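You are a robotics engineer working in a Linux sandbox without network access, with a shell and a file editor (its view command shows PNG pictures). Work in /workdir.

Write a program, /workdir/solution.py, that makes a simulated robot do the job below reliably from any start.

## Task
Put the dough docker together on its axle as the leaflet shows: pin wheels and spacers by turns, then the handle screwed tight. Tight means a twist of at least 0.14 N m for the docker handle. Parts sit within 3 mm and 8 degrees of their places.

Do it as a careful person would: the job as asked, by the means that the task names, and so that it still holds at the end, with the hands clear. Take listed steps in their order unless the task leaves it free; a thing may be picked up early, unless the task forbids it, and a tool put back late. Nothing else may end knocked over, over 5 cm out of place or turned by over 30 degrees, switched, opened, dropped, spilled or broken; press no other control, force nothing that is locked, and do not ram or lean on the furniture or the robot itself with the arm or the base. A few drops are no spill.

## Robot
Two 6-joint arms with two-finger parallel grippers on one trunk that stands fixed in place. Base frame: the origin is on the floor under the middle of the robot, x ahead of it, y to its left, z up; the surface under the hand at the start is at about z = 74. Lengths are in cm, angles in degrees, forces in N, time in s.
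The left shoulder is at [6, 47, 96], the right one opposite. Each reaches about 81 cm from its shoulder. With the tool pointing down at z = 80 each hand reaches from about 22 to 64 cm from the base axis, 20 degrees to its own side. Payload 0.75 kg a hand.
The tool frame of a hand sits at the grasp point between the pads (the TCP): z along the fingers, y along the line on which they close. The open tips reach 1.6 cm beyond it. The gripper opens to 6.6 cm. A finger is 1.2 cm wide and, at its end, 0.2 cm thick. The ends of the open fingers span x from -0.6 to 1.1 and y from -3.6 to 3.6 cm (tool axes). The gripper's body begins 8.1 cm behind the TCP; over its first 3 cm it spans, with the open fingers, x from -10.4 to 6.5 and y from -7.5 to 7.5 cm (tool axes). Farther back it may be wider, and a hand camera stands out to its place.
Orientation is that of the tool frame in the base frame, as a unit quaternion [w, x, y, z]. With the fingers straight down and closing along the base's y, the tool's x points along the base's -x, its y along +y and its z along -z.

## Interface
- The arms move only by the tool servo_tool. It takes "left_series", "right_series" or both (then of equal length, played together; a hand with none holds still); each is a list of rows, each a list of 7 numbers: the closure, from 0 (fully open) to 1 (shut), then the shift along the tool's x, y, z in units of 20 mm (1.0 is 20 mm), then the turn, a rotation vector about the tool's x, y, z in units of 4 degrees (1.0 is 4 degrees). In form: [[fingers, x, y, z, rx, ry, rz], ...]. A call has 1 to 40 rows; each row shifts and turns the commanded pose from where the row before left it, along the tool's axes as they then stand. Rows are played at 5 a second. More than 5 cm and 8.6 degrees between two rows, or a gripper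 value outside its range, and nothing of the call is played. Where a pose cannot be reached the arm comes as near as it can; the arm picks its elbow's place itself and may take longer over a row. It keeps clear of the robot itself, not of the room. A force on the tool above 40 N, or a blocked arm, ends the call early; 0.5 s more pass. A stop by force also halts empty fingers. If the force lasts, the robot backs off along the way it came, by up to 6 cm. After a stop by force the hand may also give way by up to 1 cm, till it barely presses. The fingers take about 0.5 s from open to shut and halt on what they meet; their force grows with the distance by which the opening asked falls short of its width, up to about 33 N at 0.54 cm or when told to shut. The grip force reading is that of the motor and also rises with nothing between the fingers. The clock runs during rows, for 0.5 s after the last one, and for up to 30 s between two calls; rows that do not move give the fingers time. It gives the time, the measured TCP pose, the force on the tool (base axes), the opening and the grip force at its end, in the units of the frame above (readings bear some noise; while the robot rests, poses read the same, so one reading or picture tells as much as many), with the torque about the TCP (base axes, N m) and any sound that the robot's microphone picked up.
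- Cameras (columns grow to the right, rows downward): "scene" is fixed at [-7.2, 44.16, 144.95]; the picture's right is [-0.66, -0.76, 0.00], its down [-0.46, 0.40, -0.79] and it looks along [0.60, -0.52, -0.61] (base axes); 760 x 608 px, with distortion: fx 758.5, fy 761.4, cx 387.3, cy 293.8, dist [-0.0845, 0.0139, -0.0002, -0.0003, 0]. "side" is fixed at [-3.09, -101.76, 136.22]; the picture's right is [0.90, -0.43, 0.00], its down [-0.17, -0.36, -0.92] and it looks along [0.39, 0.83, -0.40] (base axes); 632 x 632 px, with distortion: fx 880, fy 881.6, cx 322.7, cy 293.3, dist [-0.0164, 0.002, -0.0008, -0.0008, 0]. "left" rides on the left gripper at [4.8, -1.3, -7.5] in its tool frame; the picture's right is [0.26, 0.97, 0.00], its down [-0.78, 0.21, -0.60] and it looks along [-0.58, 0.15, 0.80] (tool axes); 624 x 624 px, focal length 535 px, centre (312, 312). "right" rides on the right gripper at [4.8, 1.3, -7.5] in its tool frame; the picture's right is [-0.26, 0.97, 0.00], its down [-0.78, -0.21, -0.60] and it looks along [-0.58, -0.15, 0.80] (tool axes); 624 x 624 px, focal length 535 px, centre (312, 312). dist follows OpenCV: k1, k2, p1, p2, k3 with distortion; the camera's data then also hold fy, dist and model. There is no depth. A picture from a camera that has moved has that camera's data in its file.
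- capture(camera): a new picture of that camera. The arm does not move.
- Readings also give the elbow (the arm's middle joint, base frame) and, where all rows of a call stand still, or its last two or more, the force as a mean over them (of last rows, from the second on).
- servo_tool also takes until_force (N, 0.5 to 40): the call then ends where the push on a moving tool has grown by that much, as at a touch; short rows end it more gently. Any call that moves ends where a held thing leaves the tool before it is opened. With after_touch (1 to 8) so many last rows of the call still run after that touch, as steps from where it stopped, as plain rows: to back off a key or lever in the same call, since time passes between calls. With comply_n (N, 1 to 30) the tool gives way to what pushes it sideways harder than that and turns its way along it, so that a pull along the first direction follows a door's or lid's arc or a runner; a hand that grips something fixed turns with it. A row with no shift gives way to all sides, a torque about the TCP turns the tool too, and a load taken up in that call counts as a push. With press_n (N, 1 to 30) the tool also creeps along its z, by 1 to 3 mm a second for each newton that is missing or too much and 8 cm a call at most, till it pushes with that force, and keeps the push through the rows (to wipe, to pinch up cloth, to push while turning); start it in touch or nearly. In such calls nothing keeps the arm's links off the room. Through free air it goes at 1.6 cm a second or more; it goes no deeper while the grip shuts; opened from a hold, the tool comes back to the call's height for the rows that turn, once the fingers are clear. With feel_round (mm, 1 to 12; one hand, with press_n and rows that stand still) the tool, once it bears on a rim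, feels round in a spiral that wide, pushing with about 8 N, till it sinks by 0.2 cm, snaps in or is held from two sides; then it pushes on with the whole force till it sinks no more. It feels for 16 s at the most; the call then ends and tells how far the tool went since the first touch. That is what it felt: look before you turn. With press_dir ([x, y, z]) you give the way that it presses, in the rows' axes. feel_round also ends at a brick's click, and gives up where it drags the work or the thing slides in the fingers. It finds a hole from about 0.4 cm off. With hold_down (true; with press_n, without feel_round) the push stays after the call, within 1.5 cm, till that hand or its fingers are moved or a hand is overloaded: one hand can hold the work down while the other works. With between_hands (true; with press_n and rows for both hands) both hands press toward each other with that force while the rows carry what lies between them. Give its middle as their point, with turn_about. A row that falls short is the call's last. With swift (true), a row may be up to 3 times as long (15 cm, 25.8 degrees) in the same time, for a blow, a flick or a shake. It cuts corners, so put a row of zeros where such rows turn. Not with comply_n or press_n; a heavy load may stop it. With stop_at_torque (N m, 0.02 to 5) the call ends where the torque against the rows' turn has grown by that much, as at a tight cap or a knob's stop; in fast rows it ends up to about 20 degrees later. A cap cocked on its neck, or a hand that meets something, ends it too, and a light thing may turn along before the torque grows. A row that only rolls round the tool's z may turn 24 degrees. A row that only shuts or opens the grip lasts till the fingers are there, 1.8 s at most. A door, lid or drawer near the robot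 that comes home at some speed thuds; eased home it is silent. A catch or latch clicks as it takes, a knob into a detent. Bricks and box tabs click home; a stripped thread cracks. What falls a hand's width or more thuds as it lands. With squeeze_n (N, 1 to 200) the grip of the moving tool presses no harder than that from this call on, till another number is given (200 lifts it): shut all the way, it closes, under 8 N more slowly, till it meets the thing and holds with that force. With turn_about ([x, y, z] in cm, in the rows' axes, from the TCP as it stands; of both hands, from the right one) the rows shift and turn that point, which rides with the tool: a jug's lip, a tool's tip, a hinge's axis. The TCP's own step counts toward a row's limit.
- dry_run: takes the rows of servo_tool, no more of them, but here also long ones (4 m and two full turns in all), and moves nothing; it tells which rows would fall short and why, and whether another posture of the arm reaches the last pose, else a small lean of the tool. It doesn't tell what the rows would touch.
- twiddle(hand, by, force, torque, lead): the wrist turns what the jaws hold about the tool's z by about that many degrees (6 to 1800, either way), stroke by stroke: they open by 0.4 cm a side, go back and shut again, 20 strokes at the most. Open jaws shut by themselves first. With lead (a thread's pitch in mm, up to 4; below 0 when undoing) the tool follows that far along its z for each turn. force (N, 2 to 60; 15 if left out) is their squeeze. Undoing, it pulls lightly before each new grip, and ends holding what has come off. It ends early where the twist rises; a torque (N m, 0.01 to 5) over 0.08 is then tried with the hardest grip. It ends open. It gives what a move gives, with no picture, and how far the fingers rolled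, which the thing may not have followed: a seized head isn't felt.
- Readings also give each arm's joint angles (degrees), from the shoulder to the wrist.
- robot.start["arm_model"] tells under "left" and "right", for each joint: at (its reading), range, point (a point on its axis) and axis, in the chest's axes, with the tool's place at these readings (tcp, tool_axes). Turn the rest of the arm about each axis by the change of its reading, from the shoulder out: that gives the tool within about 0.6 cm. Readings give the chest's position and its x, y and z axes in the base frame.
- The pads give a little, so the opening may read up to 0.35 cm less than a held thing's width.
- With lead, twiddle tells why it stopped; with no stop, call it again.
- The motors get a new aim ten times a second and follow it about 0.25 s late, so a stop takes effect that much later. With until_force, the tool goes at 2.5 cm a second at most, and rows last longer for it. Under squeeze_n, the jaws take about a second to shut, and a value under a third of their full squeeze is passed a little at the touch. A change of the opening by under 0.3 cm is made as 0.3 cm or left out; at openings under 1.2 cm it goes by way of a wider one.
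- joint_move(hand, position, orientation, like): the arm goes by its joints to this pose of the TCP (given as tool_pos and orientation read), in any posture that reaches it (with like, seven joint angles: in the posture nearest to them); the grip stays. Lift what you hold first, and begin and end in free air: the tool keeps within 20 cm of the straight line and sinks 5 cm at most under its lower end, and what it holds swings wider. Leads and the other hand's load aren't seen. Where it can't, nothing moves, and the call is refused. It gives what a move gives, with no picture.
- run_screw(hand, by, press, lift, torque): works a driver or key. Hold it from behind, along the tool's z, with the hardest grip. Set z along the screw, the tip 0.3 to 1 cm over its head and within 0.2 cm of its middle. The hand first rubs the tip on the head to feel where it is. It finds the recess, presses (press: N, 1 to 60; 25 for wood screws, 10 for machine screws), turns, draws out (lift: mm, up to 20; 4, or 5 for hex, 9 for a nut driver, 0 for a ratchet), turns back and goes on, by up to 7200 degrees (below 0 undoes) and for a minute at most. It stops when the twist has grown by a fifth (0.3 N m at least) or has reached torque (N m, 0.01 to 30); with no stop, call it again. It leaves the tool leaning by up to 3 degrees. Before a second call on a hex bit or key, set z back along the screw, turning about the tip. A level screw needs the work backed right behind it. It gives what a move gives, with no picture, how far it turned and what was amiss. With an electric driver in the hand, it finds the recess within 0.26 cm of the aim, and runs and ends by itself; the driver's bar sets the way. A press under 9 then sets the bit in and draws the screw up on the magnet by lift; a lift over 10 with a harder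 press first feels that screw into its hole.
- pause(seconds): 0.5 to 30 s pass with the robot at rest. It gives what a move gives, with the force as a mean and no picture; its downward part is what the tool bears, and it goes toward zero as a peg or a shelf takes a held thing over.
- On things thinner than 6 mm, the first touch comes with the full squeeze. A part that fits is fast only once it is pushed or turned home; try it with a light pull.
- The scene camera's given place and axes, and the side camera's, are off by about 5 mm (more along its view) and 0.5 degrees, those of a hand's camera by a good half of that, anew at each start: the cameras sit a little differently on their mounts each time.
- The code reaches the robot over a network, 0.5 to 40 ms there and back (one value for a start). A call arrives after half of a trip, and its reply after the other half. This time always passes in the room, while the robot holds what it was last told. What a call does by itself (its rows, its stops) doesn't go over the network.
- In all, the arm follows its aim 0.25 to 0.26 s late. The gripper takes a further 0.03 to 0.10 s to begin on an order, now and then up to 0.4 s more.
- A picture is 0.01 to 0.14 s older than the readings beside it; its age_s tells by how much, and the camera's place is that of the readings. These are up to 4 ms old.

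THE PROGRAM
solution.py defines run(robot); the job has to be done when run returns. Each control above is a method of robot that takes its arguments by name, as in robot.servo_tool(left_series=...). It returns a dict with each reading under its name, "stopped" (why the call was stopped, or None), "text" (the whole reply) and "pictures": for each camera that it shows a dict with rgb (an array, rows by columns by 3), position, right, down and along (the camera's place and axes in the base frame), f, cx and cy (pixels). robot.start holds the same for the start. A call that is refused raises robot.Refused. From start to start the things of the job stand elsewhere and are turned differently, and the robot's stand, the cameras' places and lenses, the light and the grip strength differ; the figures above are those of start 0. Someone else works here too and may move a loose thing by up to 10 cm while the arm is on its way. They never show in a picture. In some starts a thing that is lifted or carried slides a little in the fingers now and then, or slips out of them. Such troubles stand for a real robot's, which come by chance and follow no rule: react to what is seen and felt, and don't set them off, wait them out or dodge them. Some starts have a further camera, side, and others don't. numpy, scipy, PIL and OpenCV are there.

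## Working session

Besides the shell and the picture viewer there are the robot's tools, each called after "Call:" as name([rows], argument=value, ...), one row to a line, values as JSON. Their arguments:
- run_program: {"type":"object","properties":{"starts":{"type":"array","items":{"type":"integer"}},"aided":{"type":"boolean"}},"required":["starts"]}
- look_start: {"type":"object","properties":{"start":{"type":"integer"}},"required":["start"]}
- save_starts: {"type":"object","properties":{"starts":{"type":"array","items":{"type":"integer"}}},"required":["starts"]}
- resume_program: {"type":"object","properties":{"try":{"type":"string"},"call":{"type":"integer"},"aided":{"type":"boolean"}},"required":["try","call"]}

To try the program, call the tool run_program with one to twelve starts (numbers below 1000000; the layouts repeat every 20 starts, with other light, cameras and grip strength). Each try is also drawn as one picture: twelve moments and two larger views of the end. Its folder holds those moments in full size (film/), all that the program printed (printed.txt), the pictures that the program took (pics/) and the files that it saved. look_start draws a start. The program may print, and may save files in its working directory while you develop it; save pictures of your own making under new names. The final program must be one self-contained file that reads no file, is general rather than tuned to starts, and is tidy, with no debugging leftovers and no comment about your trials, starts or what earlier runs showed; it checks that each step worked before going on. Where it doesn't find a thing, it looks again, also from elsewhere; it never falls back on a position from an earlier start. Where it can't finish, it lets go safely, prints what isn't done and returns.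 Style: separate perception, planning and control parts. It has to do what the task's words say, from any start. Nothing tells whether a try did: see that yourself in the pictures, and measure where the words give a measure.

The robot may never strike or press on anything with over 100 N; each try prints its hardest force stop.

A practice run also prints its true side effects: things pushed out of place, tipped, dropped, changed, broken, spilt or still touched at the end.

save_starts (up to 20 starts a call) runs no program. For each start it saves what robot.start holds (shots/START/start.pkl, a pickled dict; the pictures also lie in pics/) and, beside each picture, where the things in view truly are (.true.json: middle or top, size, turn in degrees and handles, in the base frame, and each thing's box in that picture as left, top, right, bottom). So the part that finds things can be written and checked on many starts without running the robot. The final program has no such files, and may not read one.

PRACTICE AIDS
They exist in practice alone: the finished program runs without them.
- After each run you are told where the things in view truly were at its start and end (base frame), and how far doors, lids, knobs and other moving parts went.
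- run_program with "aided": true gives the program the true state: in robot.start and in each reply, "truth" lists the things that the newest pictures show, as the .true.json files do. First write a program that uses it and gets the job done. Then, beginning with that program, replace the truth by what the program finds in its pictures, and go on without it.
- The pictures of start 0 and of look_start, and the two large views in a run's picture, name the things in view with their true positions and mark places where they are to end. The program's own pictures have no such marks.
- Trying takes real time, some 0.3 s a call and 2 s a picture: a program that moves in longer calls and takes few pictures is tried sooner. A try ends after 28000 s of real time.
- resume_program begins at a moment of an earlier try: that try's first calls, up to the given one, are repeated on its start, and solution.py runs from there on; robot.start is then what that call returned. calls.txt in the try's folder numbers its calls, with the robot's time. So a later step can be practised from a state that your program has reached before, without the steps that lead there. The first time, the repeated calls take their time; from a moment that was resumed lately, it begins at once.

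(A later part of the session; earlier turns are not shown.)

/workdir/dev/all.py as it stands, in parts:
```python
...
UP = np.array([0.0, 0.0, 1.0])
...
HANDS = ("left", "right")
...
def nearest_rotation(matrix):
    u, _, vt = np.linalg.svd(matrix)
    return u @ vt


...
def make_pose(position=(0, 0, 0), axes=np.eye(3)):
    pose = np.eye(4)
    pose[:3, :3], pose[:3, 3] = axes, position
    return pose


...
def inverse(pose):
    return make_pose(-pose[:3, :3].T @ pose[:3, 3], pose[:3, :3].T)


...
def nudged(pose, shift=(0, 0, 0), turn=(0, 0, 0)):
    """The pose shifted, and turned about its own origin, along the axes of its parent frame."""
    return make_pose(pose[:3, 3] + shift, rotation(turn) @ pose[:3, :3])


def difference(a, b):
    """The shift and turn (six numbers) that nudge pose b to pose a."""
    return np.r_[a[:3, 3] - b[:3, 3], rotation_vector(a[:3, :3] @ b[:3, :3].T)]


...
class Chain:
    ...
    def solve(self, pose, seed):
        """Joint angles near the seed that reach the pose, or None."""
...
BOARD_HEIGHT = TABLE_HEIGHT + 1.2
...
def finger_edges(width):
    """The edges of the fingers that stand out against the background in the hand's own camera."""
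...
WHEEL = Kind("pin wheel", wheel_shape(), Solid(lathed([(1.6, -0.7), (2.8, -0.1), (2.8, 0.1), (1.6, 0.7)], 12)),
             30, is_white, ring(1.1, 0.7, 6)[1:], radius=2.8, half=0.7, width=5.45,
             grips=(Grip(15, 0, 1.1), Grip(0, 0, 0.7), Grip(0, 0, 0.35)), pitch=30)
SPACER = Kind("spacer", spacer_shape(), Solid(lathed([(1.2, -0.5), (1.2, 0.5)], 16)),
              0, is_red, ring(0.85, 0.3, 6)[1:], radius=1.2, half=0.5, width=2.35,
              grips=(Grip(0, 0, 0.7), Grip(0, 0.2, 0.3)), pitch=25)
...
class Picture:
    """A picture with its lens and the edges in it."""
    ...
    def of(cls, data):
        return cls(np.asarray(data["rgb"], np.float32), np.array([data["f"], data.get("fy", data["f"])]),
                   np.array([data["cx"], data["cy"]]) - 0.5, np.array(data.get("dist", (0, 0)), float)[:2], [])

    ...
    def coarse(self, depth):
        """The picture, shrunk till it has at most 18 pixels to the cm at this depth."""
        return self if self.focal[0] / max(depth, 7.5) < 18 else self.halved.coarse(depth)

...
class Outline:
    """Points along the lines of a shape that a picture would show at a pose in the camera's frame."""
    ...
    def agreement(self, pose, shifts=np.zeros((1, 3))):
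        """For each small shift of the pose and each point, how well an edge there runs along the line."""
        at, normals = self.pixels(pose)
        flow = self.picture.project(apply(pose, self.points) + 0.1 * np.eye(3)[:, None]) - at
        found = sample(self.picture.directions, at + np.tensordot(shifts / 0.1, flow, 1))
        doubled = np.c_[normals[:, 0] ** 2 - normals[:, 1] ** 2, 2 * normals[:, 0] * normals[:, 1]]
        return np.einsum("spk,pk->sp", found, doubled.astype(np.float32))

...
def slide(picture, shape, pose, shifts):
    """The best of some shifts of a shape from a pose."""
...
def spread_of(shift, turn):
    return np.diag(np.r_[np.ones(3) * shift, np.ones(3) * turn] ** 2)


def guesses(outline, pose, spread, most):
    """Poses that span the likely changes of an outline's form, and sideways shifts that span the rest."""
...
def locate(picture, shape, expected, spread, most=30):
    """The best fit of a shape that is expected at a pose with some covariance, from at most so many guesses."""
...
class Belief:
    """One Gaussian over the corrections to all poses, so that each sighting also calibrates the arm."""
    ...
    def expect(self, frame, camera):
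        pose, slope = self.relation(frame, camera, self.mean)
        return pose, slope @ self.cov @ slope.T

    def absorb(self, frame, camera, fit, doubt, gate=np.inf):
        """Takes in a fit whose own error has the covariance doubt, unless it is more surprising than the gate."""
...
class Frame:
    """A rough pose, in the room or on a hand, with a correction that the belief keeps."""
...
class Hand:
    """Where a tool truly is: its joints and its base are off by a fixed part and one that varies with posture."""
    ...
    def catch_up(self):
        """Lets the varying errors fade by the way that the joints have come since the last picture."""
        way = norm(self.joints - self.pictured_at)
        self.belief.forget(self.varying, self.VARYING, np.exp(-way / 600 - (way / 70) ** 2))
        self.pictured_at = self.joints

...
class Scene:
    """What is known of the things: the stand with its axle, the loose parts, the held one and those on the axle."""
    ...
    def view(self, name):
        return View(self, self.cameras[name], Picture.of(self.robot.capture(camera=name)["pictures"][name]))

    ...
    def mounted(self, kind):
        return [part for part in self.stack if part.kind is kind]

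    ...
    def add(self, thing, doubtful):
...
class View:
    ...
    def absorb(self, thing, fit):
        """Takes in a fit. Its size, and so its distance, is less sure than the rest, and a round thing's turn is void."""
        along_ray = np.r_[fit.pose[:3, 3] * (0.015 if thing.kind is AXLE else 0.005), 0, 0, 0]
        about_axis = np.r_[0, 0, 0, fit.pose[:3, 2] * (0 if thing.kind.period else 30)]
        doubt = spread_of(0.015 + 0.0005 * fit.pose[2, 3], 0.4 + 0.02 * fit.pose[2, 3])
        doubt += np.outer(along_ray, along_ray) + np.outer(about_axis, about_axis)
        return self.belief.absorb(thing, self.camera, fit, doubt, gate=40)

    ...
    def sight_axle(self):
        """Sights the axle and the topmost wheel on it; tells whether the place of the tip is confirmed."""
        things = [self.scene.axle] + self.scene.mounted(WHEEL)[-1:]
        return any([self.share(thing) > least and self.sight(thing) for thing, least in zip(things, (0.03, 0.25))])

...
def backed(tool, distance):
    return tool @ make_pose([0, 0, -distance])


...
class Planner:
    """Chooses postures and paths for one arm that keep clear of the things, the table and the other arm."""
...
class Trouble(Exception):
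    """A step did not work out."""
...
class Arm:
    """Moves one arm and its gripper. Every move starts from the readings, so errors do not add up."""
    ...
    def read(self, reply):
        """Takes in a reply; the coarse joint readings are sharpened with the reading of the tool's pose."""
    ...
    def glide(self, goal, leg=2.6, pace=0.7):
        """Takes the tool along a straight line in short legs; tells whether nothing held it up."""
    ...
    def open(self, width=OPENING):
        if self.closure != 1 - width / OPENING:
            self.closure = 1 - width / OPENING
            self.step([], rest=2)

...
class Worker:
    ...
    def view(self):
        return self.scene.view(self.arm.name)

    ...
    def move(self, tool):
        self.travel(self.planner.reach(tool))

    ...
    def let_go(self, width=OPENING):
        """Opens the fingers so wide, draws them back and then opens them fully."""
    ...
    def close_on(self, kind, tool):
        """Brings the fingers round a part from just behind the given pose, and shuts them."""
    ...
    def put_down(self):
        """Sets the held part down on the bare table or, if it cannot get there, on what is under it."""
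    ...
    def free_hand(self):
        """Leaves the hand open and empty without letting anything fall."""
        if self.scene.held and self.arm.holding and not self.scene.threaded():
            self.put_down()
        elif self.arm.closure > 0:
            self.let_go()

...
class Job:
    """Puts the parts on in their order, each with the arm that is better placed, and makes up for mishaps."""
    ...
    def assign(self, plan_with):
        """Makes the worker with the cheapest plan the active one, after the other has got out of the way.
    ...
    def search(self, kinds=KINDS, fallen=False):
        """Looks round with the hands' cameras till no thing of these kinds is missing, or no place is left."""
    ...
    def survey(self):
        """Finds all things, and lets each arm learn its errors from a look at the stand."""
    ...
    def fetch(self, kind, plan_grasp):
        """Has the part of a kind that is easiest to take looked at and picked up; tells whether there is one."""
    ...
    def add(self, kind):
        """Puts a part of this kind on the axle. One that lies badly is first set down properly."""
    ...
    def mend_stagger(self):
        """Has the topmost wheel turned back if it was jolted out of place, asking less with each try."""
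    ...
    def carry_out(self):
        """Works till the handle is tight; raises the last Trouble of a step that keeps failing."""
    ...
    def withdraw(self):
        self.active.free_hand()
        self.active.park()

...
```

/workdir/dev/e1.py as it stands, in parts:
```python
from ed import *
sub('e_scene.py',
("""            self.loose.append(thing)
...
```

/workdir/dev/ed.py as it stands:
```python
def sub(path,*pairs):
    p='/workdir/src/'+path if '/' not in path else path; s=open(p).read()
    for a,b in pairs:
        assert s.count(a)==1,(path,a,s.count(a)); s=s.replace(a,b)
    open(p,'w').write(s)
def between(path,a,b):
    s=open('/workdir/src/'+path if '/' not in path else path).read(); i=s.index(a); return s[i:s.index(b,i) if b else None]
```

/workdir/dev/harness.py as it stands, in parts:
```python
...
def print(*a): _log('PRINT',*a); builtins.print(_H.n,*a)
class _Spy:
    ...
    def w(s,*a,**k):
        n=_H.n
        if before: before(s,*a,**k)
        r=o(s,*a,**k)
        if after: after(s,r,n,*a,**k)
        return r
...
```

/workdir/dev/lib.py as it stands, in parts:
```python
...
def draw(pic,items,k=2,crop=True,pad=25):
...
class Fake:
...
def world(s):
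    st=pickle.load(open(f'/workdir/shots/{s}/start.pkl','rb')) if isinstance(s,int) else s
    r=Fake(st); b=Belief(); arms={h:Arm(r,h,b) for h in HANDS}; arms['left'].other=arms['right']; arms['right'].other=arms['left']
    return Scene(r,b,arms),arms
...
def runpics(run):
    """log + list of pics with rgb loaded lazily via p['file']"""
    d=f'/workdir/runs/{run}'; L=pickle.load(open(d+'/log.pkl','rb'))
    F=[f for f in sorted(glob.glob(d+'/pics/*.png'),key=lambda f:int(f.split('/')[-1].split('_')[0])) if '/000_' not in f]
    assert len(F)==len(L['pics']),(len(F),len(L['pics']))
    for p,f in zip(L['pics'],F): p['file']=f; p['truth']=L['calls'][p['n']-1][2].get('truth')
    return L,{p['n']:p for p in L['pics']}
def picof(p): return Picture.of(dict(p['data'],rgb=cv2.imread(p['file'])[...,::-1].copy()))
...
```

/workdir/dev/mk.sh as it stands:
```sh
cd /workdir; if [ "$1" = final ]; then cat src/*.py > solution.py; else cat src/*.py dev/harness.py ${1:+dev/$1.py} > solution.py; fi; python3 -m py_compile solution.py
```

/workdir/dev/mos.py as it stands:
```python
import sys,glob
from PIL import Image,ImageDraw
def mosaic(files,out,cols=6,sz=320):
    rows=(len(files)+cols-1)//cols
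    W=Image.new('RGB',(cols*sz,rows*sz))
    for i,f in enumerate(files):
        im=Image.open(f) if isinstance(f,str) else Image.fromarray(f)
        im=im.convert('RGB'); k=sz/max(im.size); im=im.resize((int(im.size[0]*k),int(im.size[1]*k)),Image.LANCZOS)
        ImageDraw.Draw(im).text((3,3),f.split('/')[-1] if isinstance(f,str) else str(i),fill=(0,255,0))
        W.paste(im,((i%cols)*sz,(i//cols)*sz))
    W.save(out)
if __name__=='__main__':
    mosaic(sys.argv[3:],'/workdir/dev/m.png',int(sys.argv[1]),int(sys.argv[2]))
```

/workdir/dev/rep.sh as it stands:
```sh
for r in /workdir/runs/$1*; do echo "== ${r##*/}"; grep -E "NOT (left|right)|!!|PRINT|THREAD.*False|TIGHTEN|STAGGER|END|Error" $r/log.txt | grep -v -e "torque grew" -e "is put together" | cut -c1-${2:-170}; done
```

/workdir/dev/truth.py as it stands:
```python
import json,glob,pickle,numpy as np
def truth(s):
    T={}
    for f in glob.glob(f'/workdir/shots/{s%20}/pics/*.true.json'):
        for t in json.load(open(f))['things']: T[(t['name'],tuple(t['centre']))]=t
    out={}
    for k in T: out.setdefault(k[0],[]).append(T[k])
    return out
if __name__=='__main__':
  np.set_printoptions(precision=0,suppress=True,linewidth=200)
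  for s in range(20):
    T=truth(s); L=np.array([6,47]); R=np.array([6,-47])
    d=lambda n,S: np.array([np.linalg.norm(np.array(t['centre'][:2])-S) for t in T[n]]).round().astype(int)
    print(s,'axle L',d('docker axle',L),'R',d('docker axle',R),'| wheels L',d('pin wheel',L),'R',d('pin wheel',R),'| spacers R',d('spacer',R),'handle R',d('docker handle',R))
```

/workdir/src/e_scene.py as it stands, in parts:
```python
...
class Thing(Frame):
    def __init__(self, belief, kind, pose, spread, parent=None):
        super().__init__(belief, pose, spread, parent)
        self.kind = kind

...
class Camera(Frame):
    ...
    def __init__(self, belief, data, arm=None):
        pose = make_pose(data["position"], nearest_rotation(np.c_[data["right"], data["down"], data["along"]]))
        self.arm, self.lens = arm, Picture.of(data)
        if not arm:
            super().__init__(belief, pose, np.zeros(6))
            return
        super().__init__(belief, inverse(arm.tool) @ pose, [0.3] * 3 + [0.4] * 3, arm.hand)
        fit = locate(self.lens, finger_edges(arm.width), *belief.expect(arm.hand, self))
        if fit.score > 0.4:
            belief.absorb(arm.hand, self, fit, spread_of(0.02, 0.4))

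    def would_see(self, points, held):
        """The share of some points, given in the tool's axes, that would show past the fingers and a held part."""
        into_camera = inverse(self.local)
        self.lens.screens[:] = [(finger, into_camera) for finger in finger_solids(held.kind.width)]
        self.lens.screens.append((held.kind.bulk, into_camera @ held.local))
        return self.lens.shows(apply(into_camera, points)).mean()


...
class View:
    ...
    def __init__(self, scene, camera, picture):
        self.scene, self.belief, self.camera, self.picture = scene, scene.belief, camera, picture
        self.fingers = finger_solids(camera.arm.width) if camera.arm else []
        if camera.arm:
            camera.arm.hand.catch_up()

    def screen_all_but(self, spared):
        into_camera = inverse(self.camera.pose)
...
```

```bash
cd /workdir; sh dev/rep.sh 020; awk '$1>=66 && $1<=100' runs/020_start203/log.txt | grep -v loose | cut -c1-170
```

```text
== 020_start200
195    NOT left axle fixed 0.46 sh 0.32 ev 0.58 [50.02 -5.54 94.98] lean 0.2 yaw 89.6 
323   !! ['heard: thud', 'stopped in row 14 (left hand): the held thing left the tool; the commanded pose is now the measured one']
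324 PRINT Trying again, as the part is not between the fingers.
330    NOT right pin wheel fixed 0.15 sh 0.94 ev 0.18 [50.05 -5.56 92.7 ] lean 0.1 yaw 89.7 
511 TIGHTEN True friction 0.07 [0.04, 0.07, 0.27, 0.28, 0.31, 0.29, 0.64] -3.2
516 END robot time 834.9 real 1614 cpu 99 pics 93
== 020_start201
466 TIGHTEN True friction 0.06 [0.15, 0.2, 0.18, 0.24, 0.28, 0.31, 0.27, 0.29, 0.64] -12.6
471 END robot time 729.7 real 1470 cpu 89 pics 85
== 020_start202
290    NOT left axle fixed 0.02 sh 0.15 ev 0.14 [ 35.07 -10.45  94.96] lean 0.0 yaw -0.3 
306    NOT left axle fixed 0.38 sh 0.21 ev 0.50 [ 35.06 -10.46  94.96] lean 0.0 yaw -0.1 
321    NOT right axle fixed 0.00 sh 0.00 ev 0.12 [ 35.05 -10.46  94.96] lean 0.1 yaw -0.1 
414 TIGHTEN True friction 0.07 [0.04, 0.24, 0.24, 0.29, 0.28, 0.35, 0.29, 0.52] -11.5
419 END robot time 689.2 real 1395 cpu 81 pics 83
== 020_start203
88    NOT right spacer fixed 0.00 sh 0.00 ev 0.12 [40.03 -5.9  84.29] lean 0.1 yaw 44.7 
88 PRINT Trying again, as the spacer does not show in its seat.
466 TIGHTEN True friction 0.07 [0.21, 0.25, 0.27, 0.24, 0.27, 0.25, 0.29, 0.63] -10.9
471 END robot time 719.6 real 1488 cpu 79 pics 83
== 020_start204
234    NOT left axle fixed 0.48 sh 0.32 ev 0.60 [41.03 -0.54 94.93] lean 0.0 yaw 0.1 
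247    NOT left axle fixed 0.00 sh 0.00 ev 0.12 [41.03 -0.53 94.93] lean 0.1 yaw 0.1 
442 TIGHTEN True friction 0.07 [0.08, 0.21, 0.26, 0.28, 0.27, 0.27, 0.51] 2.0
447 END robot time 695.9 real 1426 cpu 71 pics 82
== 020_start205
317   !! ['stopped in row 5 (right hand): the held thing left the tool; the commanded pose is now the measured one']
318 PRINT Trying again, as the part is not between the fingers.
323    NOT right pin wheel fixed 0.15 sh 0.93 ev 0.15 [ 40.91 -20.37  92.64] lean 0.1 yaw 0.0 
471 TIGHTEN True friction 0.06 [0.13, 0.22, 0.29, 0.29, 0.31, 0.28, 0.43] 1.9
476 END robot time 751.1 real 1505 cpu 95 pics 88
== 020_start206
340    NOT right axle fixed 0.00 sh 0.00 ev 0.12 [45.78 -5.03 94.93] lean 0.0 yaw 0.6 
449 TIGHTEN True friction 0.07 [0.16, 0.17, 0.23, 0.24, 0.24, 0.32, 0.26, 0.28, 0.49] -6.6
454 END robot time 719.1 real 1456 cpu 74 pics 82
== 020_start207
336    NOT right axle fixed 0.00 sh 0.00 ev 0.12 [35.76 -5.43 94.95] lean 0.0 yaw 0.1 
442 TIGHTEN True friction 0.06 [0.19, 0.17, 0.22, 0.25, 0.25, 0.29, 0.31, 0.32, 0.41, 0.86] 0.4
447 END robot time 715.5 real 1423 cpu 82 pics 82
== 020_start208
424 TIGHTEN True friction 0.06 [0.04, 0.1, 0.25, 0.29, 0.33, 0.32, 0.29, 0.6] -1.9
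429 END robot time 687.5 real 1431 cpu 88 pics 82
== 020_start209
432 TIGHTEN True friction 0.07 [0.18, 0.26, 0.24, 0.26, 0.27, 0.28, 0.31, 0.37, 0.77] 0.6
437 END robot time 699.2 real 1454 cpu 91 pics 82
== 020_start210
454 TIGHTEN True friction 0.06 [0.12, 0.21, 0.24, 0.27, 0.25, 0.29, 0.32, 0.38, 0.83] 0.8
459 END robot time 719.7 real 1450 cpu 92 pics 84
== 020_start211
48 THREAD pin wheel False [0. 0. 0.] [-0.34 -0.28  2.51]
446 TIGHTEN True friction 0.08 [0.07, 0.29, 0.26, 0.25, 0.3, 0.31, 0.31, 0.5] -12.1
451 END robot time 718.0 real 1414 cpu 81 pics 85
66    shut 2.15
67    glide True [ 0.05 -0.09  0.06 -0.21  0.02 -0.5 ] F [-0.1 -0.9 -2.3] w 2.15
68    see right spacer held 0.86 sh 0.79 ev 1.01 [ 40.4  -22.65  79.13] lean 1.3 yaw -0.9 
68    path right [[33, -11, 101], [38, -4, 98]] [54. 25. 70.  0. 68. 10.]
70    see right spacer held 0.77 sh 0.79 ev 0.92 [37.34 -3.3  96.75] lean 0.6 yaw 45.1 
70    see right axle fixed 0.76 sh 0.42 ev 0.88 [40.01 -5.92 94.99] lean 0.1 yaw -0.4 
70    path right [[38, -3, 102], [40, -6, 99]] [50. 24. 70.  1. 69.  6.]
72    see right spacer held 0.80 sh 0.79 ev 0.95 [39.9  -5.79 97.73] lean 0.4 yaw 44.3 
72    see right axle fixed 0.72 sh 0.28 ev 0.84 [40.04 -5.9  94.99] lean 0.1 yaw -0.4 
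73    glide True [-0.07 -0.1  -0.23 -0.26 -0.04  0.35] F [1.1 1.  1.8] w 2.15
74    settle 1 True [-0.03 -0.06  1.16  0.64 -0.73  0.35]
80    settle 6 True [ 0.01  0.04  0.37  0.34 -0.18  0.37]
80    from [0.02 0.04 0.17] F [-0.4  1.2  0.2]
82    sink 2 [ 0.06 -0.12 -0.92] F [-2.6 -3.1 -0.5]
83    see right spacer held 0.70 sh 0.79 ev 0.85 [40.05 -6.03 94.72] lean 1.4 yaw 45.0 
83 THREAD spacer True [0. 0. 0.] [ 0.01 -0.12 -0.77]
84    glide True [ 0.27 -0.03  0.27  0.24 -0.17  0.13] F [-0.4 -1.5  0.1] w 2.15
87    glide True [ 0.01  0.02  0.11  0.06 -0.   -0.33] F [-0.6  0.3 -1. ] w 6.59
88    NOT right spacer fixed 0.00 sh 0.00 ev 0.12 [40.03 -5.9  84.29] lean 0.1 yaw 44.7 
88 PRINT Trying again, as the spacer does not show in its seat.
88    path right [[37, -13, 96], [38, -13, 92]] [ 40.  12. 103.  23.  47. -52.]
90    see right spacer fixed 0.84 sh 0.64 ev 0.99 [40.08 -6.06 84.28] lean 0.2 yaw -0.4 
90    see right axle fixed 0.77 sh 0.60 ev 0.89 [40.11 -5.97 95.  ] lean 0.2 yaw -0.4 
90    see right pin wheel fixed 0.83 sh 0.75 ev 0.95 [40.   -6.   83.11] lean 0.1 yaw -0.2 
90    path right [[34, -15, 108], [40, 5, 91], [40, 5, 87]] [56. 54. 40.  2. 74.  2.]
92 PICK right pin wheel [44.68  9.7  76.72] lean 0.3 yaw 0.1 pitch 30 turn -11 tool 30 tcp [-0.02 -0.02  0.56] real 275
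92    path right [[43, 8, 81]] [58. 54. 54. -7. 43. 18.]
95    glide True [-0.   -0.29 -0.29 -0.66  0.18 -0.13] F [-2.4 -6.2  0.2] w 6.59
96    settle 1 True [ 0.03  0.16 -0.09  0.54 -0.21 -0.14]
97    glide True [-0.08  0.06 -0.    0.39  0.09 -0.17] F [-4.5 -6.1  1.3] w 6.59
97    settle 0 True [-0.08  0.06 -0.    0.39  0.09 -0.17]
98    shut 5.33
99    glide True [-0.06 -0.07 -0.63 -0.49  0.58 -0.19] F [ 0.5  1.3 -1.7] w 5.33
100    see right pin wheel held 0.77 sh 0.95 ev 0.92 [44.51  9.82 78.6 ] lean 0.4 yaw -1.1 
100    path right [[43, 6, 94], [37, -4, 98]] [ 52.  15.  88.   9.  47. -12.]
```

View /workdir/runs/020_start209/film.png

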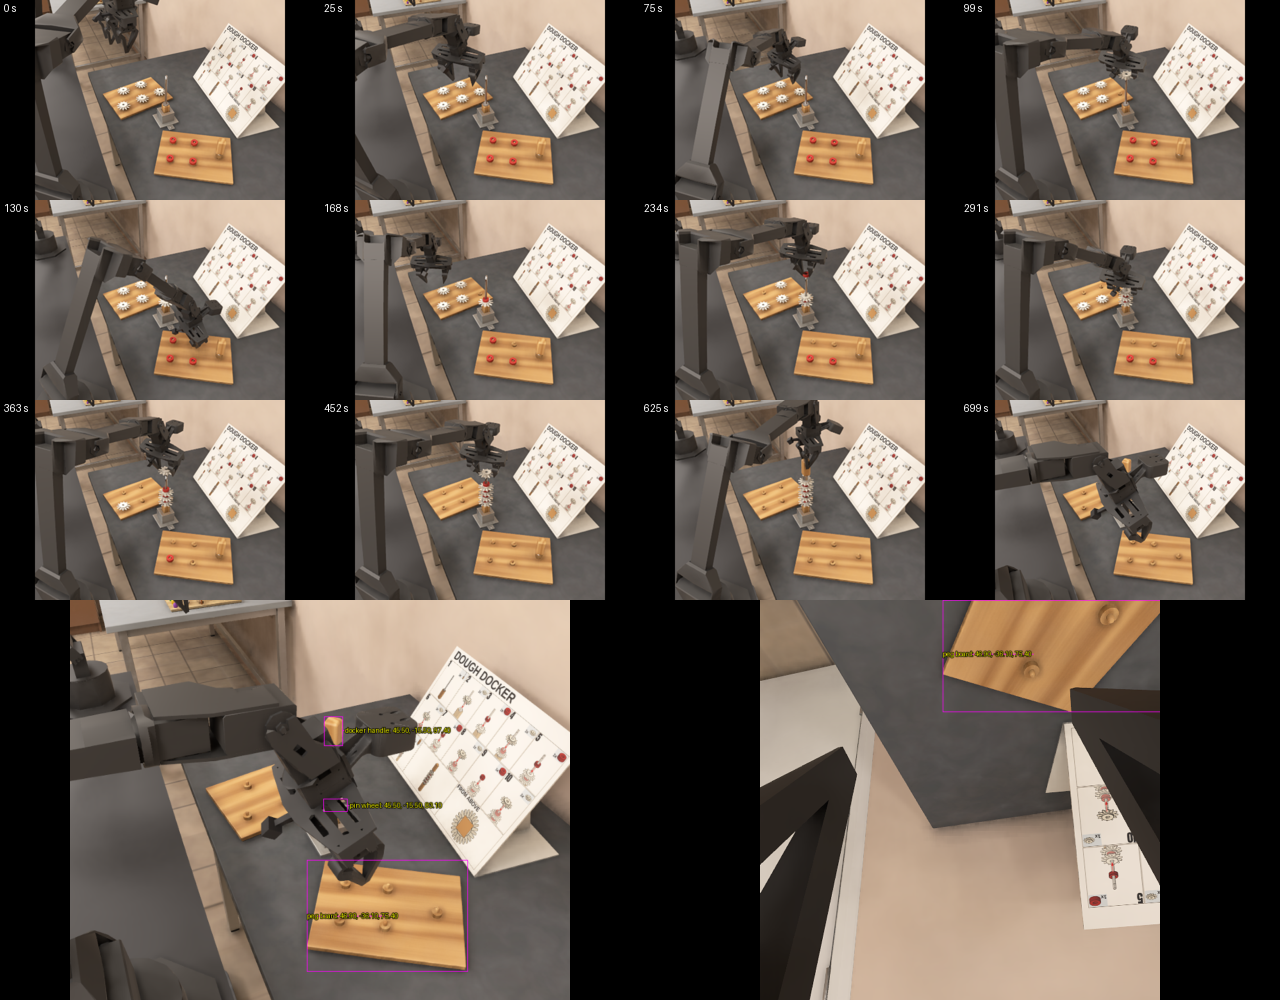

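```bash
cd /workdir/dev && cat > rel.py <<'EOF'
import pickle,sys,glob,numpy as np,re
seats=[83.1,84.3,85.5,86.7,87.9,89.1,90.3,91.5,92.7,97.9]
for run in sys.argv[1:]:
  for d in sorted(glob.glob(f'/workdir/runs/{run}*')):
    L=pickle.load(open(d+'/log.pkl','rb')); out=[]; k=0
    for l in open(d+'/log.txt'):
        if ' PICK ' in l: h=l.split()[2]; p=re.search(r'pitch (\d+)',l)[1]
        if ' THREAD ' in l and 'True' in l and k<9:
            n=int(l.split()[0])
            while L['calls'][n][0]!='servo_tool' or L['calls'][n][1][h+'_series'][0][0]==1: n+=1
            out.append('%s%s:%.1f'%(h[0],p,L['calls'][n][2][h+'_tool_pos'][2]-seats[k]-.7)); k+=1
    print(d[-12:],*out)
EOF
python3 rel.py 020 017
```

```text
020_start200 r30:0.0 r15:2.6 l40:0.5 r15:1.5 l40:-0.2 r15:0.8 l40:0.9 r15:0.3 l40:0.3
020_start201 r30:0.1 r15:2.4 r22:0.9 r15:0.7 r30:0.2 r15:0.9 r22:-0.0 r15:1.2 r40:0.5
020_start202 r30:0.1 r15:2.4 r22:0.9 r15:0.9 r22:0.0 r15:0.7 l30:0.3 r15:0.9 l30:0.8
020_start203 r30:1.1 r15:11.6 r30:0.9 r15:9.0 r30:0.7 r15:6.4 l22:-0.4 r15:4.2 l30:-0.6
020_start204 r30:-0.1 r15:2.3 r30:-0.3 r15:0.6 l22:-0.0 l35:0.9 l15:-0.1 r15:0.3 l22:0.0
020_start205 r30:-0.2 r15:2.4 r22:0.5 r15:0.8 r22:-0.4 r15:0.9 r22:-0.3 r15:0.9 r22:-0.1
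020_start206 r30:-0.4 r15:2.3 r22:0.4 r15:0.7 l30:0.0 r8:0.4 r40:-0.7 r15:0.3 l30:-0.2
020_start207 r30:0.1 r15:2.6 l22:0.6 r15:0.6 r35:-0.4 r15:0.7 l22:-0.6 r15:0.5 r40:0.1
020_start208 r30:0.1 r8:2.5 r22:0.6 r15:0.5 r22:-0.3 r15:0.9 r30:-0.2 r15:0.7 r22:-0.5
020_start209 r30:-0.3 r15:2.3 r22:0.6 r15:0.6 r30:-0.3 r15:0.4 r22:-0.2 r15:0.5 r22:-0.1
020_start210 r30:-0.1 r15:2.5 r22:0.6 r15:0.8 r22:-0.2 r15:0.5 r22:-0.1 r15:0.6 r22:0.0
020_start211 l30:-0.9 r15:2.7 r22:1.1 r15:0.8 r22:0.0 r15:0.6 r35:0.1 r22:0.7 l30:-0.7
017_start140 r30:0.4 r15:2.6 l35:0.3 r15:0.9 l40:0.1 r15:0.9 l40:0.1 r15:0.9 l40:0.3
017_start141 r30:0.2 r15:2.2 r22:0.6 r15:1.0 r22:0.2 r15:0.7 r30:0.1 r15:1.1 r45:-0.2
017_start144 r30:-0.2 r15:2.7 r35:0.0 r15:0.8 l22:-0.1 l35:0.5 l15:-0.2 r8:0.7 l22:-0.1
017_start145 r30:-0.1 r15:2.4 r22:0.4 r15:0.6 r22:0.0 r15:0.4 r22:-0.3 r15:0.5 r15:0.5
017_start146 r30:-0.3 r15:2.2 r22:0.5 r15:0.3 l30:0.4 r15:0.4 r40:-0.5 r15:0.4 l30:0.6
017_start149 r30:-0.1 r15:2.4 r22:0.7 r15:0.8 r22:-0.3 r15:0.6 r22:-0.4 r8:0.8 r22:-0.5
017_start154 r30:-0.1 r15:2.8 r22:0.8 r15:0.8 r22:0.1 r15:1.0 r22:0.3 r15:0.7 r22:0.9
017_start155 r30:-0.2 r15:2.4 r22:0.7 r15:0.9 r30:-0.4 r15:0.6 r30:-0.0 r15:0.5 r40:0.5
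017_start156 r30:-0.6 l30:1.0 l22:1.0 l30:1.0 l15:-0.0 r15:0.6 l15:0.0 r15:0.2 l22:-0.1
017_start157 r30:0.1 r15:2.2 r22:0.7 r15:0.7 r40:0.1 r15:0.9 r15:0.6 r15:0.5 l45:-1.2
017_start158 r30:-0.6 r15:2.4 l30:0.0 r15:0.7 l30:-0.3 r15:0.4 l30:0.0 r15:0.9 l30:0.1
017_start159 r30:-0.0 r15:2.4 r22:0.5 r15:0.5 l30:0.3 r15:0.8 r40:-0.4 l30:2.5 l35:0.4
```

```bash
cd /workdir/dev && export OMP_NUM_THREADS=1 OPENBLAS_NUM_THREADS=1 && cat > t2.py <<'EOF'
from lib import *
ims=[]
for s in range(200,212):
    L,P=runpics(f'020_start{s}'); out=[]
    sc,arms=world(L['start'])
    for h in HANDS:
        c=sc.cameras[h]; fit=locate(c.lens,finger_edges(arms[h].width),*sc.belief.expect(arms[h].hand,c)); out.append('%.2f %s'%(fit.score,sc.belief.mean[c.slots]))
        if s==203: ims.append(draw(c.lens,[(finger_edges(arms[h].width),inverse(c.local))],crop=False))
    ys=[]
    for l in open(f'/workdir/runs/020_start{s}/log.txt'):
        if 'see right spacer held' in l:
            p=P[int(l.split()[0])]; ys.append((p['mount']@p['fits'][0][1])[:3,3])
            if s==203 and len(ims)<3: ims.append(draw(picof(p),[(finger_edges(p['width']),inverse(p['mount'])),(SPACER.shape,p['fits'][0][1])],crop=False))
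    print(s,*out,np.mean(ys,0),p['width'])
mosaic(ims,'m.png',3,600)
EOF
python3 t2.py
```

```text
200 1.14 [-0.46  0.14  0.09 -0.03 -0.11 -0.06] 1.12 [-0.1   0.06  0.22 -0.03 -0.09  0.02] [0.21 0.   0.83] 2.31
201 1.12 [-0.45 -0.07  0.   -0.04  0.02  0.07] 1.10 [-0.2   0.    0.32 -0.08  0.05  0.11] [0.29 0.01 0.77] 2.16
202 1.06 [ 0.28  0.03 -0.02 -0.12  0.02 -0.13] 1.07 [-0.29  0.09  0.29 -0.1  -0.13  0.05] [ 0.25 -0.    0.86] 2.3
203 1.11 [-0.03  0.07 -0.08 -0.12 -0.03 -0.04] 0.54 [-0.49 -0.18 -0.58  0.07 -0.2  -0.08] [0.24 0.36 0.82] 2.15
204 1.07 [ 0.02 -0.25  0.15  0.11 -0.05  0.15] 1.03 [-0.28 -0.14  0.2  -0.    0.06  0.13] [ 0.31 -0.    0.82] 2.31
205 1.13 [-0.44  0.14  0.15  0.07 -0.21 -0.07] 1.10 [-0.11  0.11  0.04 -0.12 -0.07 -0.07] [ 0.28 -0.01  0.81] 2.28
206 1.14 [-0.45 -0.14  0.05 -0.04 -0.09  0.  ] 0.97 [ 0.19  0.32 -0.21 -0.08 -0.12  0.01] [ 0.31 -0.01  0.83] 2.3
207 1.02 [-0.17  0.05 -0.07  0.08 -0.05 -0.08] 1.10 [ 0.1  -0.22 -0.03 -0.07  0.14  0.12] [ 0.31 -0.    0.8 ] 2.31
208 1.10 [ 0.25  0.08 -0.37  0.03 -0.21 -0.12] 1.10 [-0.3  -0.1   0.02 -0.01 -0.09  0.  ] [ 0.31 -0.    0.83] 2.3
209 1.07 [-0.31  0.27 -0.19 -0.09 -0.1   0.03] 1.12 [-0.3   0.01  0.06 -0.04 -0.08  0.03] [ 0.25 -0.    0.82] 2.16
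210 1.09 [-0.38  0.12  0.25 -0.04 -0.11  0.13] 1.08 [-0.37  0.14  0.02  0.01 -0.19  0.02] [ 0.25 -0.01  0.85] 2.3
211 1.01 [-0.03 -0.17 -0.01  0.05 -0.09  0.02] 0.97 [-0.35 -0.1   0.02  0.11 -0.23  0.07] [ 0.27 -0.    0.88] 2.3
```

View /workdir/dev/m.png

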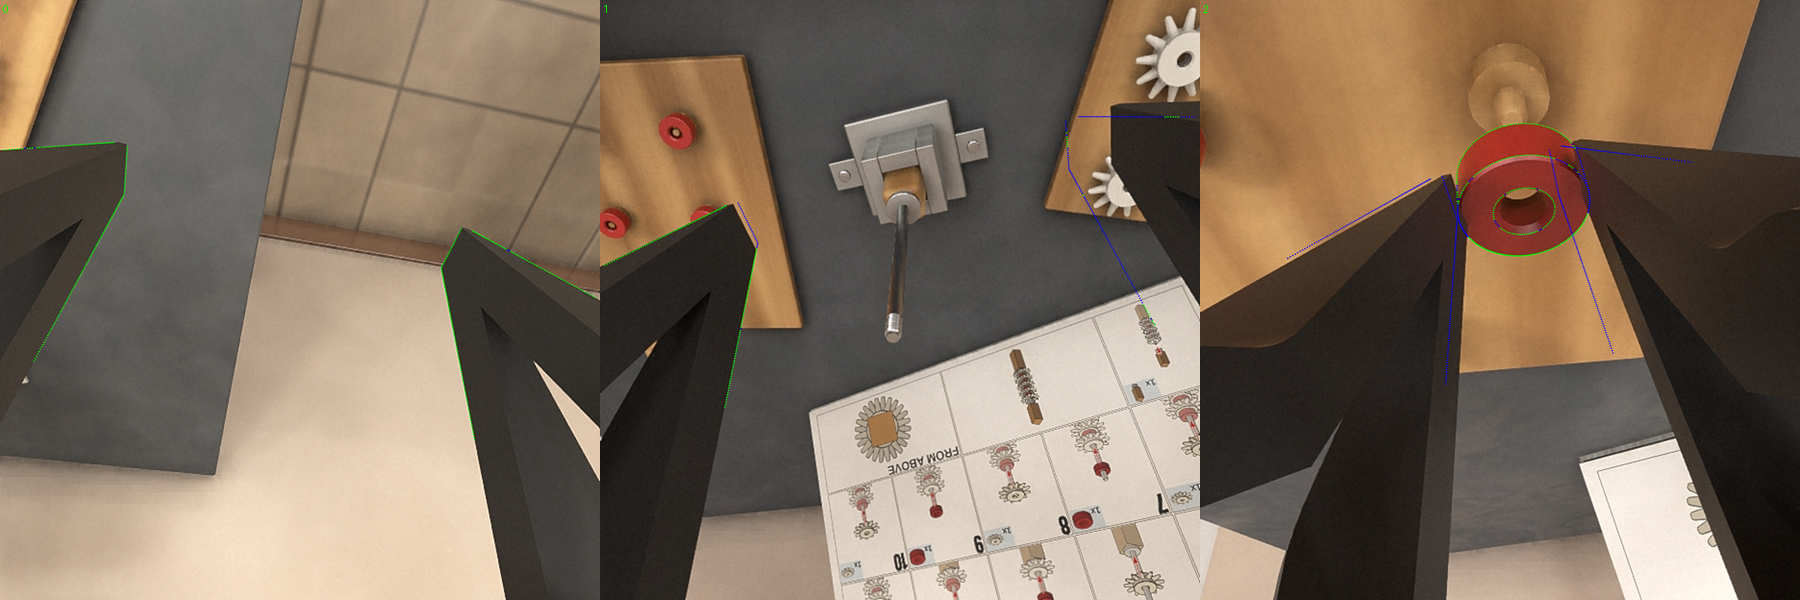

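```bash
cd /workdir/dev && export OMP_NUM_THREADS=1 OPENBLAS_NUM_THREADS=1 && cat > t3.py <<'EOF'
from lib import *
R=[]
files=sorted(glob.glob('/workdir/shots/*/start.pkl'))+sorted(glob.glob('/workdir/runs/01[2-9]*/log.pkl'))+sorted(glob.glob('/workdir/runs/02*/log.pkl'))
for f in files[int(sys.argv[1])::2]:
    st=pickle.load(open(f,'rb')); st=st.get('start',st)
    for h in HANDS:
        b=Belief(); arm=Arm(Fake(st),h,b); data=st['pictures'][h]
        pose=make_pose(data["position"], nearest_rotation(np.c_[data["right"], data["down"], data["along"]]))
        c=Frame(b,inverse(arm.tool)@pose,[.3]*3+[.4]*3,arm.hand); pic=Picture.of(data); sc=[]
        e,sp=b.expect(arm.hand,c)
        for most in(30,100,300):
            t=time.time(); fit=locate(pic,finger_edges(arm.width),e,sp,most); sc.append(fit.score)
        b.absorb(arm.hand,c,fit,spread_of(.02,.4)); R.append([*sc,*b.mean[c.slots][:3]])
        if min(sc)<.92: print(f[-25:],h,np.array(R[-1]),'%.1f'%(time.time()-t),flush=True)
R=np.array(R); print(len(R),R.min(0),R.mean(0),R.std(0),R.max(0))
EOF
(python3 t3.py 0 > o1.txt 2>&1 &  python3 t3.py 1 > o2.txt 2>&1; wait); cat o1.txt o2.txt
```

```text
runs/017_start154/log.pkl right [ 0.67  0.67  0.67 -0.38 -0.3   0.45] 0.1
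88 [ 0.67  0.67  0.67 -0.8  -0.41 -0.54] [ 1.08  1.08  1.08 -0.08 -0.01  0.04] [0.06 0.06 0.06 0.25 0.19 0.24] [1.16 1.16 1.16 0.47 0.62 0.57]
Traceback (most recent call last):
  File "/workdir/dev/t3.py", line 7, in <module>
    b=Belief(); arm=Arm(Fake(st),h,b); data=st['pictures'][h]
                                            ~~~~~~~~~~~~~~^^^
KeyError: 'left'
```

```bash
cd /workdir/dev && export OMP_NUM_THREADS=1 OPENBLAS_NUM_THREADS=1 && cat > t4.py <<'EOF'
from lib import *
files=sorted(glob.glob('/workdir/shots/*/start.pkl'))+sorted(glob.glob('/workdir/runs/01[2-9]*/log.pkl'))+sorted(glob.glob('/workdir/runs/02*/log.pkl'))
for f in files:
    st=pickle.load(open(f,'rb')); st=st.get('start',st)
    if not {'left','right','scene'}<=set(st['pictures']): print(f,list(st['pictures']),st.get('time'))
for f in('020_start203','017_start154'):
    st=pickle.load(open(f'/workdir/runs/{f}/log.pkl','rb'))['start']; h='right'
    b=Belief(); arm=Arm(Fake(st),h,b); data=st['pictures'][h]
    pose=make_pose(data["position"], nearest_rotation(np.c_[data["right"], data["down"], data["along"]]))
    c=Frame(b,inverse(arm.tool)@pose,[.3]*3+[.4]*3,arm.hand); pic=Picture.of(data)
    e,sp=b.expect(arm.hand,c); sh=finger_edges(arm.width)
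    for k in(1,2,4):
        o=Outline(pic.coarse(e[2,3]),sh,e,160); poses,shifts=guesses(o,e,k*sp,100)
        fits=sorted([slide(o.picture,sh,p,shifts) for p in poses],key=lambda f:-f.score)
        fit=locate(pic,sh,e,k*sp,100)
        print(f,k,len(poses),len(shifts),shifts.max(),[round(x.score,2) for x in fits[:5]],'%.2f'%fit.score,difference(inverse(fit.pose),inverse(e)))
EOF
python3 t4.py
```

```text
/workdir/runs/015_start105/log.pkl [] 334.5
020_start203 1 5 529 1.132860618499675 [0.54, 0.5, 0.49, 0.47, 0.43] 0.54 [-0.49 -0.19 -0.58  0.06 -0.19 -0.19]
020_start203 2 7 841 1.4418226053632228 [0.78, 0.54, 0.5, 0.49, 0.47] 1.08 [-0.94 -0.55  0.59  0.33 -0.22  0.32]
020_start203 4 21 1681 2.0597465790903184 [0.78, 0.7, 0.54, 0.54, 0.54] 1.08 [-0.94 -0.55  0.59  0.34 -0.22  0.32]
017_start154 1 5 529 1.1300134206545822 [0.61, 0.53, 0.52, 0.47, 0.45] 0.67 [-0.37 -0.32  0.46  0.03 -0.07 -0.39]
017_start154 2 7 841 1.4381988990149228 [0.95, 0.61, 0.53, 0.52, 0.47] 1.06 [-0.52 -0.15  0.9   0.22 -0.15  0.21]
017_start154 4 21 1681 2.054569855735604 [0.95, 0.71, 0.61, 0.58, 0.58] 1.06 [-0.52 -0.15  0.9   0.22 -0.16  0.22]
```

```bash
cd /workdir/dev && export OMP_NUM_THREADS=1 OPENBLAS_NUM_THREADS=1 && cat > e2.py <<'EOF'
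from ed import *
sub('e_scene.py',
(between('e_scene.py',"        self.arm, self.lens = arm, Picture.of(data)","    def would_see"),
'''        self.arm, self.lens, self.calibrated = arm, Picture.of(data), not arm
        if arm:
            super().__init__(belief, inverse(arm.tool) @ pose, [0.6] * 3 + [0.4] * 3, arm.hand)
        else:
            super().__init__(belief, pose, np.zeros(6))
        self.calibrate(self.lens)

    def calibrate(self, picture):
        """Takes the camera's place from the first picture in which both fingers stand out."""
        if not self.calibrated:
            fit = locate(picture, finger_edges(self.arm.width), *self.belief.expect(self.arm.hand, self), most=120)
            self.calibrated = fit.score > 0.8 and self.belief.absorb(self.arm.hand, self, fit, spread_of(0.02, 0.4))

'''),
("""            camera.arm.hand.catch_up()
""","""            camera.arm.hand.catch_up()
            camera.calibrate(picture)
"""))
EOF
python3 e2.py && cat > t3.py <<'EOF'
from lib import *
R=[];J=[]
files=sorted(glob.glob('/workdir/shots/*/start.pkl'))+sorted(glob.glob('/workdir/runs/01[2346789]*/log.pkl'))+sorted(glob.glob('/workdir/runs/02*/log.pkl'))
for f in files:
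    L=pickle.load(open(f,'rb')); st=L.get('start',L); sc,arms=world(st)
    for h in HANDS:
        c=sc.cameras[h]; s=Outline(c.lens,finger_edges(arms[h].width),inverse(c.local)).agreement(inverse(c.local)).mean()
        R.append([c.calibrated,s,*sc.belief.mean[c.slots][:3]])
        P=[p for p in L.get('pics',[]) if p['cam']==h and 'mount' in p]
        if len(P)>8:
            p=P[-1]; r=[x[2] for x in L['calls'][:p['n']] if x[0]!='capture'][-1]; a=arms[h]; a.read(r)
            q=a.chain.solve(p['pose']@inverse(p['mount']),a.joints)
            if q is not None: J.append(q-a.joints)
for R in(np.array(R),np.array(J)): print(len(R),R.min(0),R.mean(0),R.std(0),R.max(0),sep='\n')
print(np.sort((np.array(J)**2/np.array(Hand.FIXED[:6])**2).sum(1))[-8:])
EOF
python3 t3.py
```

```text
174
[ 1.    0.89 -0.95 -0.58 -0.71]
[ 1.    1.06 -0.1  -0.02  0.03]
[0.   0.05 0.24 0.19 0.26]
[1.   1.14 0.48 0.63 0.89]
97
[-1.65 -0.86 -2.08 -4.32 -4.64 -3.2 ]
[ 0.29  0.27 -0.24 -0.92 -0.02 -0.03]
[0.87 0.46 0.77 1.9  1.69 1.78]
[1.91 1.06 1.62 3.99 4.3  4.69]
[13.38 13.69 13.96 15.76 16.61 16.61 17.06 17.91]
```

```bash
cd /workdir && cat > dev/y6.py <<'EOF'


# two spacers set on their rims; wheels mounted askew or turned unnoticed; stops after five parts
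def _run(robot):
    rng=np.random.default_rng(int(abs(robot.start['right_tool_pos'][1])*100))
    job=Job(robot); sc=job.scene; job.survey()
    pitches,leanings=Planner.PITCHES,SPACER.leanings
    for i in range(2):
        Planner.PITCHES,SPACER.leanings=(45,49),(89,)
        try:
            if job.fetch(SPACER,Planner.pick): job.active.put_down(); print('RIMMED')
        except Trouble as e: print('setup',e)
        Planner.PITCHES,SPACER.leanings=pitches,leanings
        job.active.free_hand(); job.search(fallen=True)
    lp=Scene.loose_parts
    Scene.loose_parts=lambda s,k:[p for p in lp(s,k) if p.support<BOARD_HEIGHT] or lp(s,k)
    advance=Job.advance; done=set()
    def adv(s):
        if s.step in(1,2,4,5) and s.step not in done:
            done.add(s.step); wheel=sc.mounted(WHEEL)[-1]; was=wheel.local; by=rng.uniform(5,14)*rng.choice([-1,1])
            grasp=s.assign(functools.partial(Planner.pick,part=wheel)); w=s.active
            w.move(backed(wheel.pose@grasp,4.5)); w.view().sight_axle(); w.close_on(WHEEL,wheel.pose@grasp)
            w.arm.glide(nudged(wheel.pose,turn=UP*by)@grasp); w.let_go(); raise Trouble('JOLT %.1f'%by)
        if s.step==5: s.mend_stagger(); s.tight=True
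        else: advance(s)
    Job.advance=adv
    try: job.carry_out()
    except Trouble as e: print('GIVE UP',e)
    job.withdraw()
EOF
sh dev/mk.sh y6
```

```text
(no output)
```

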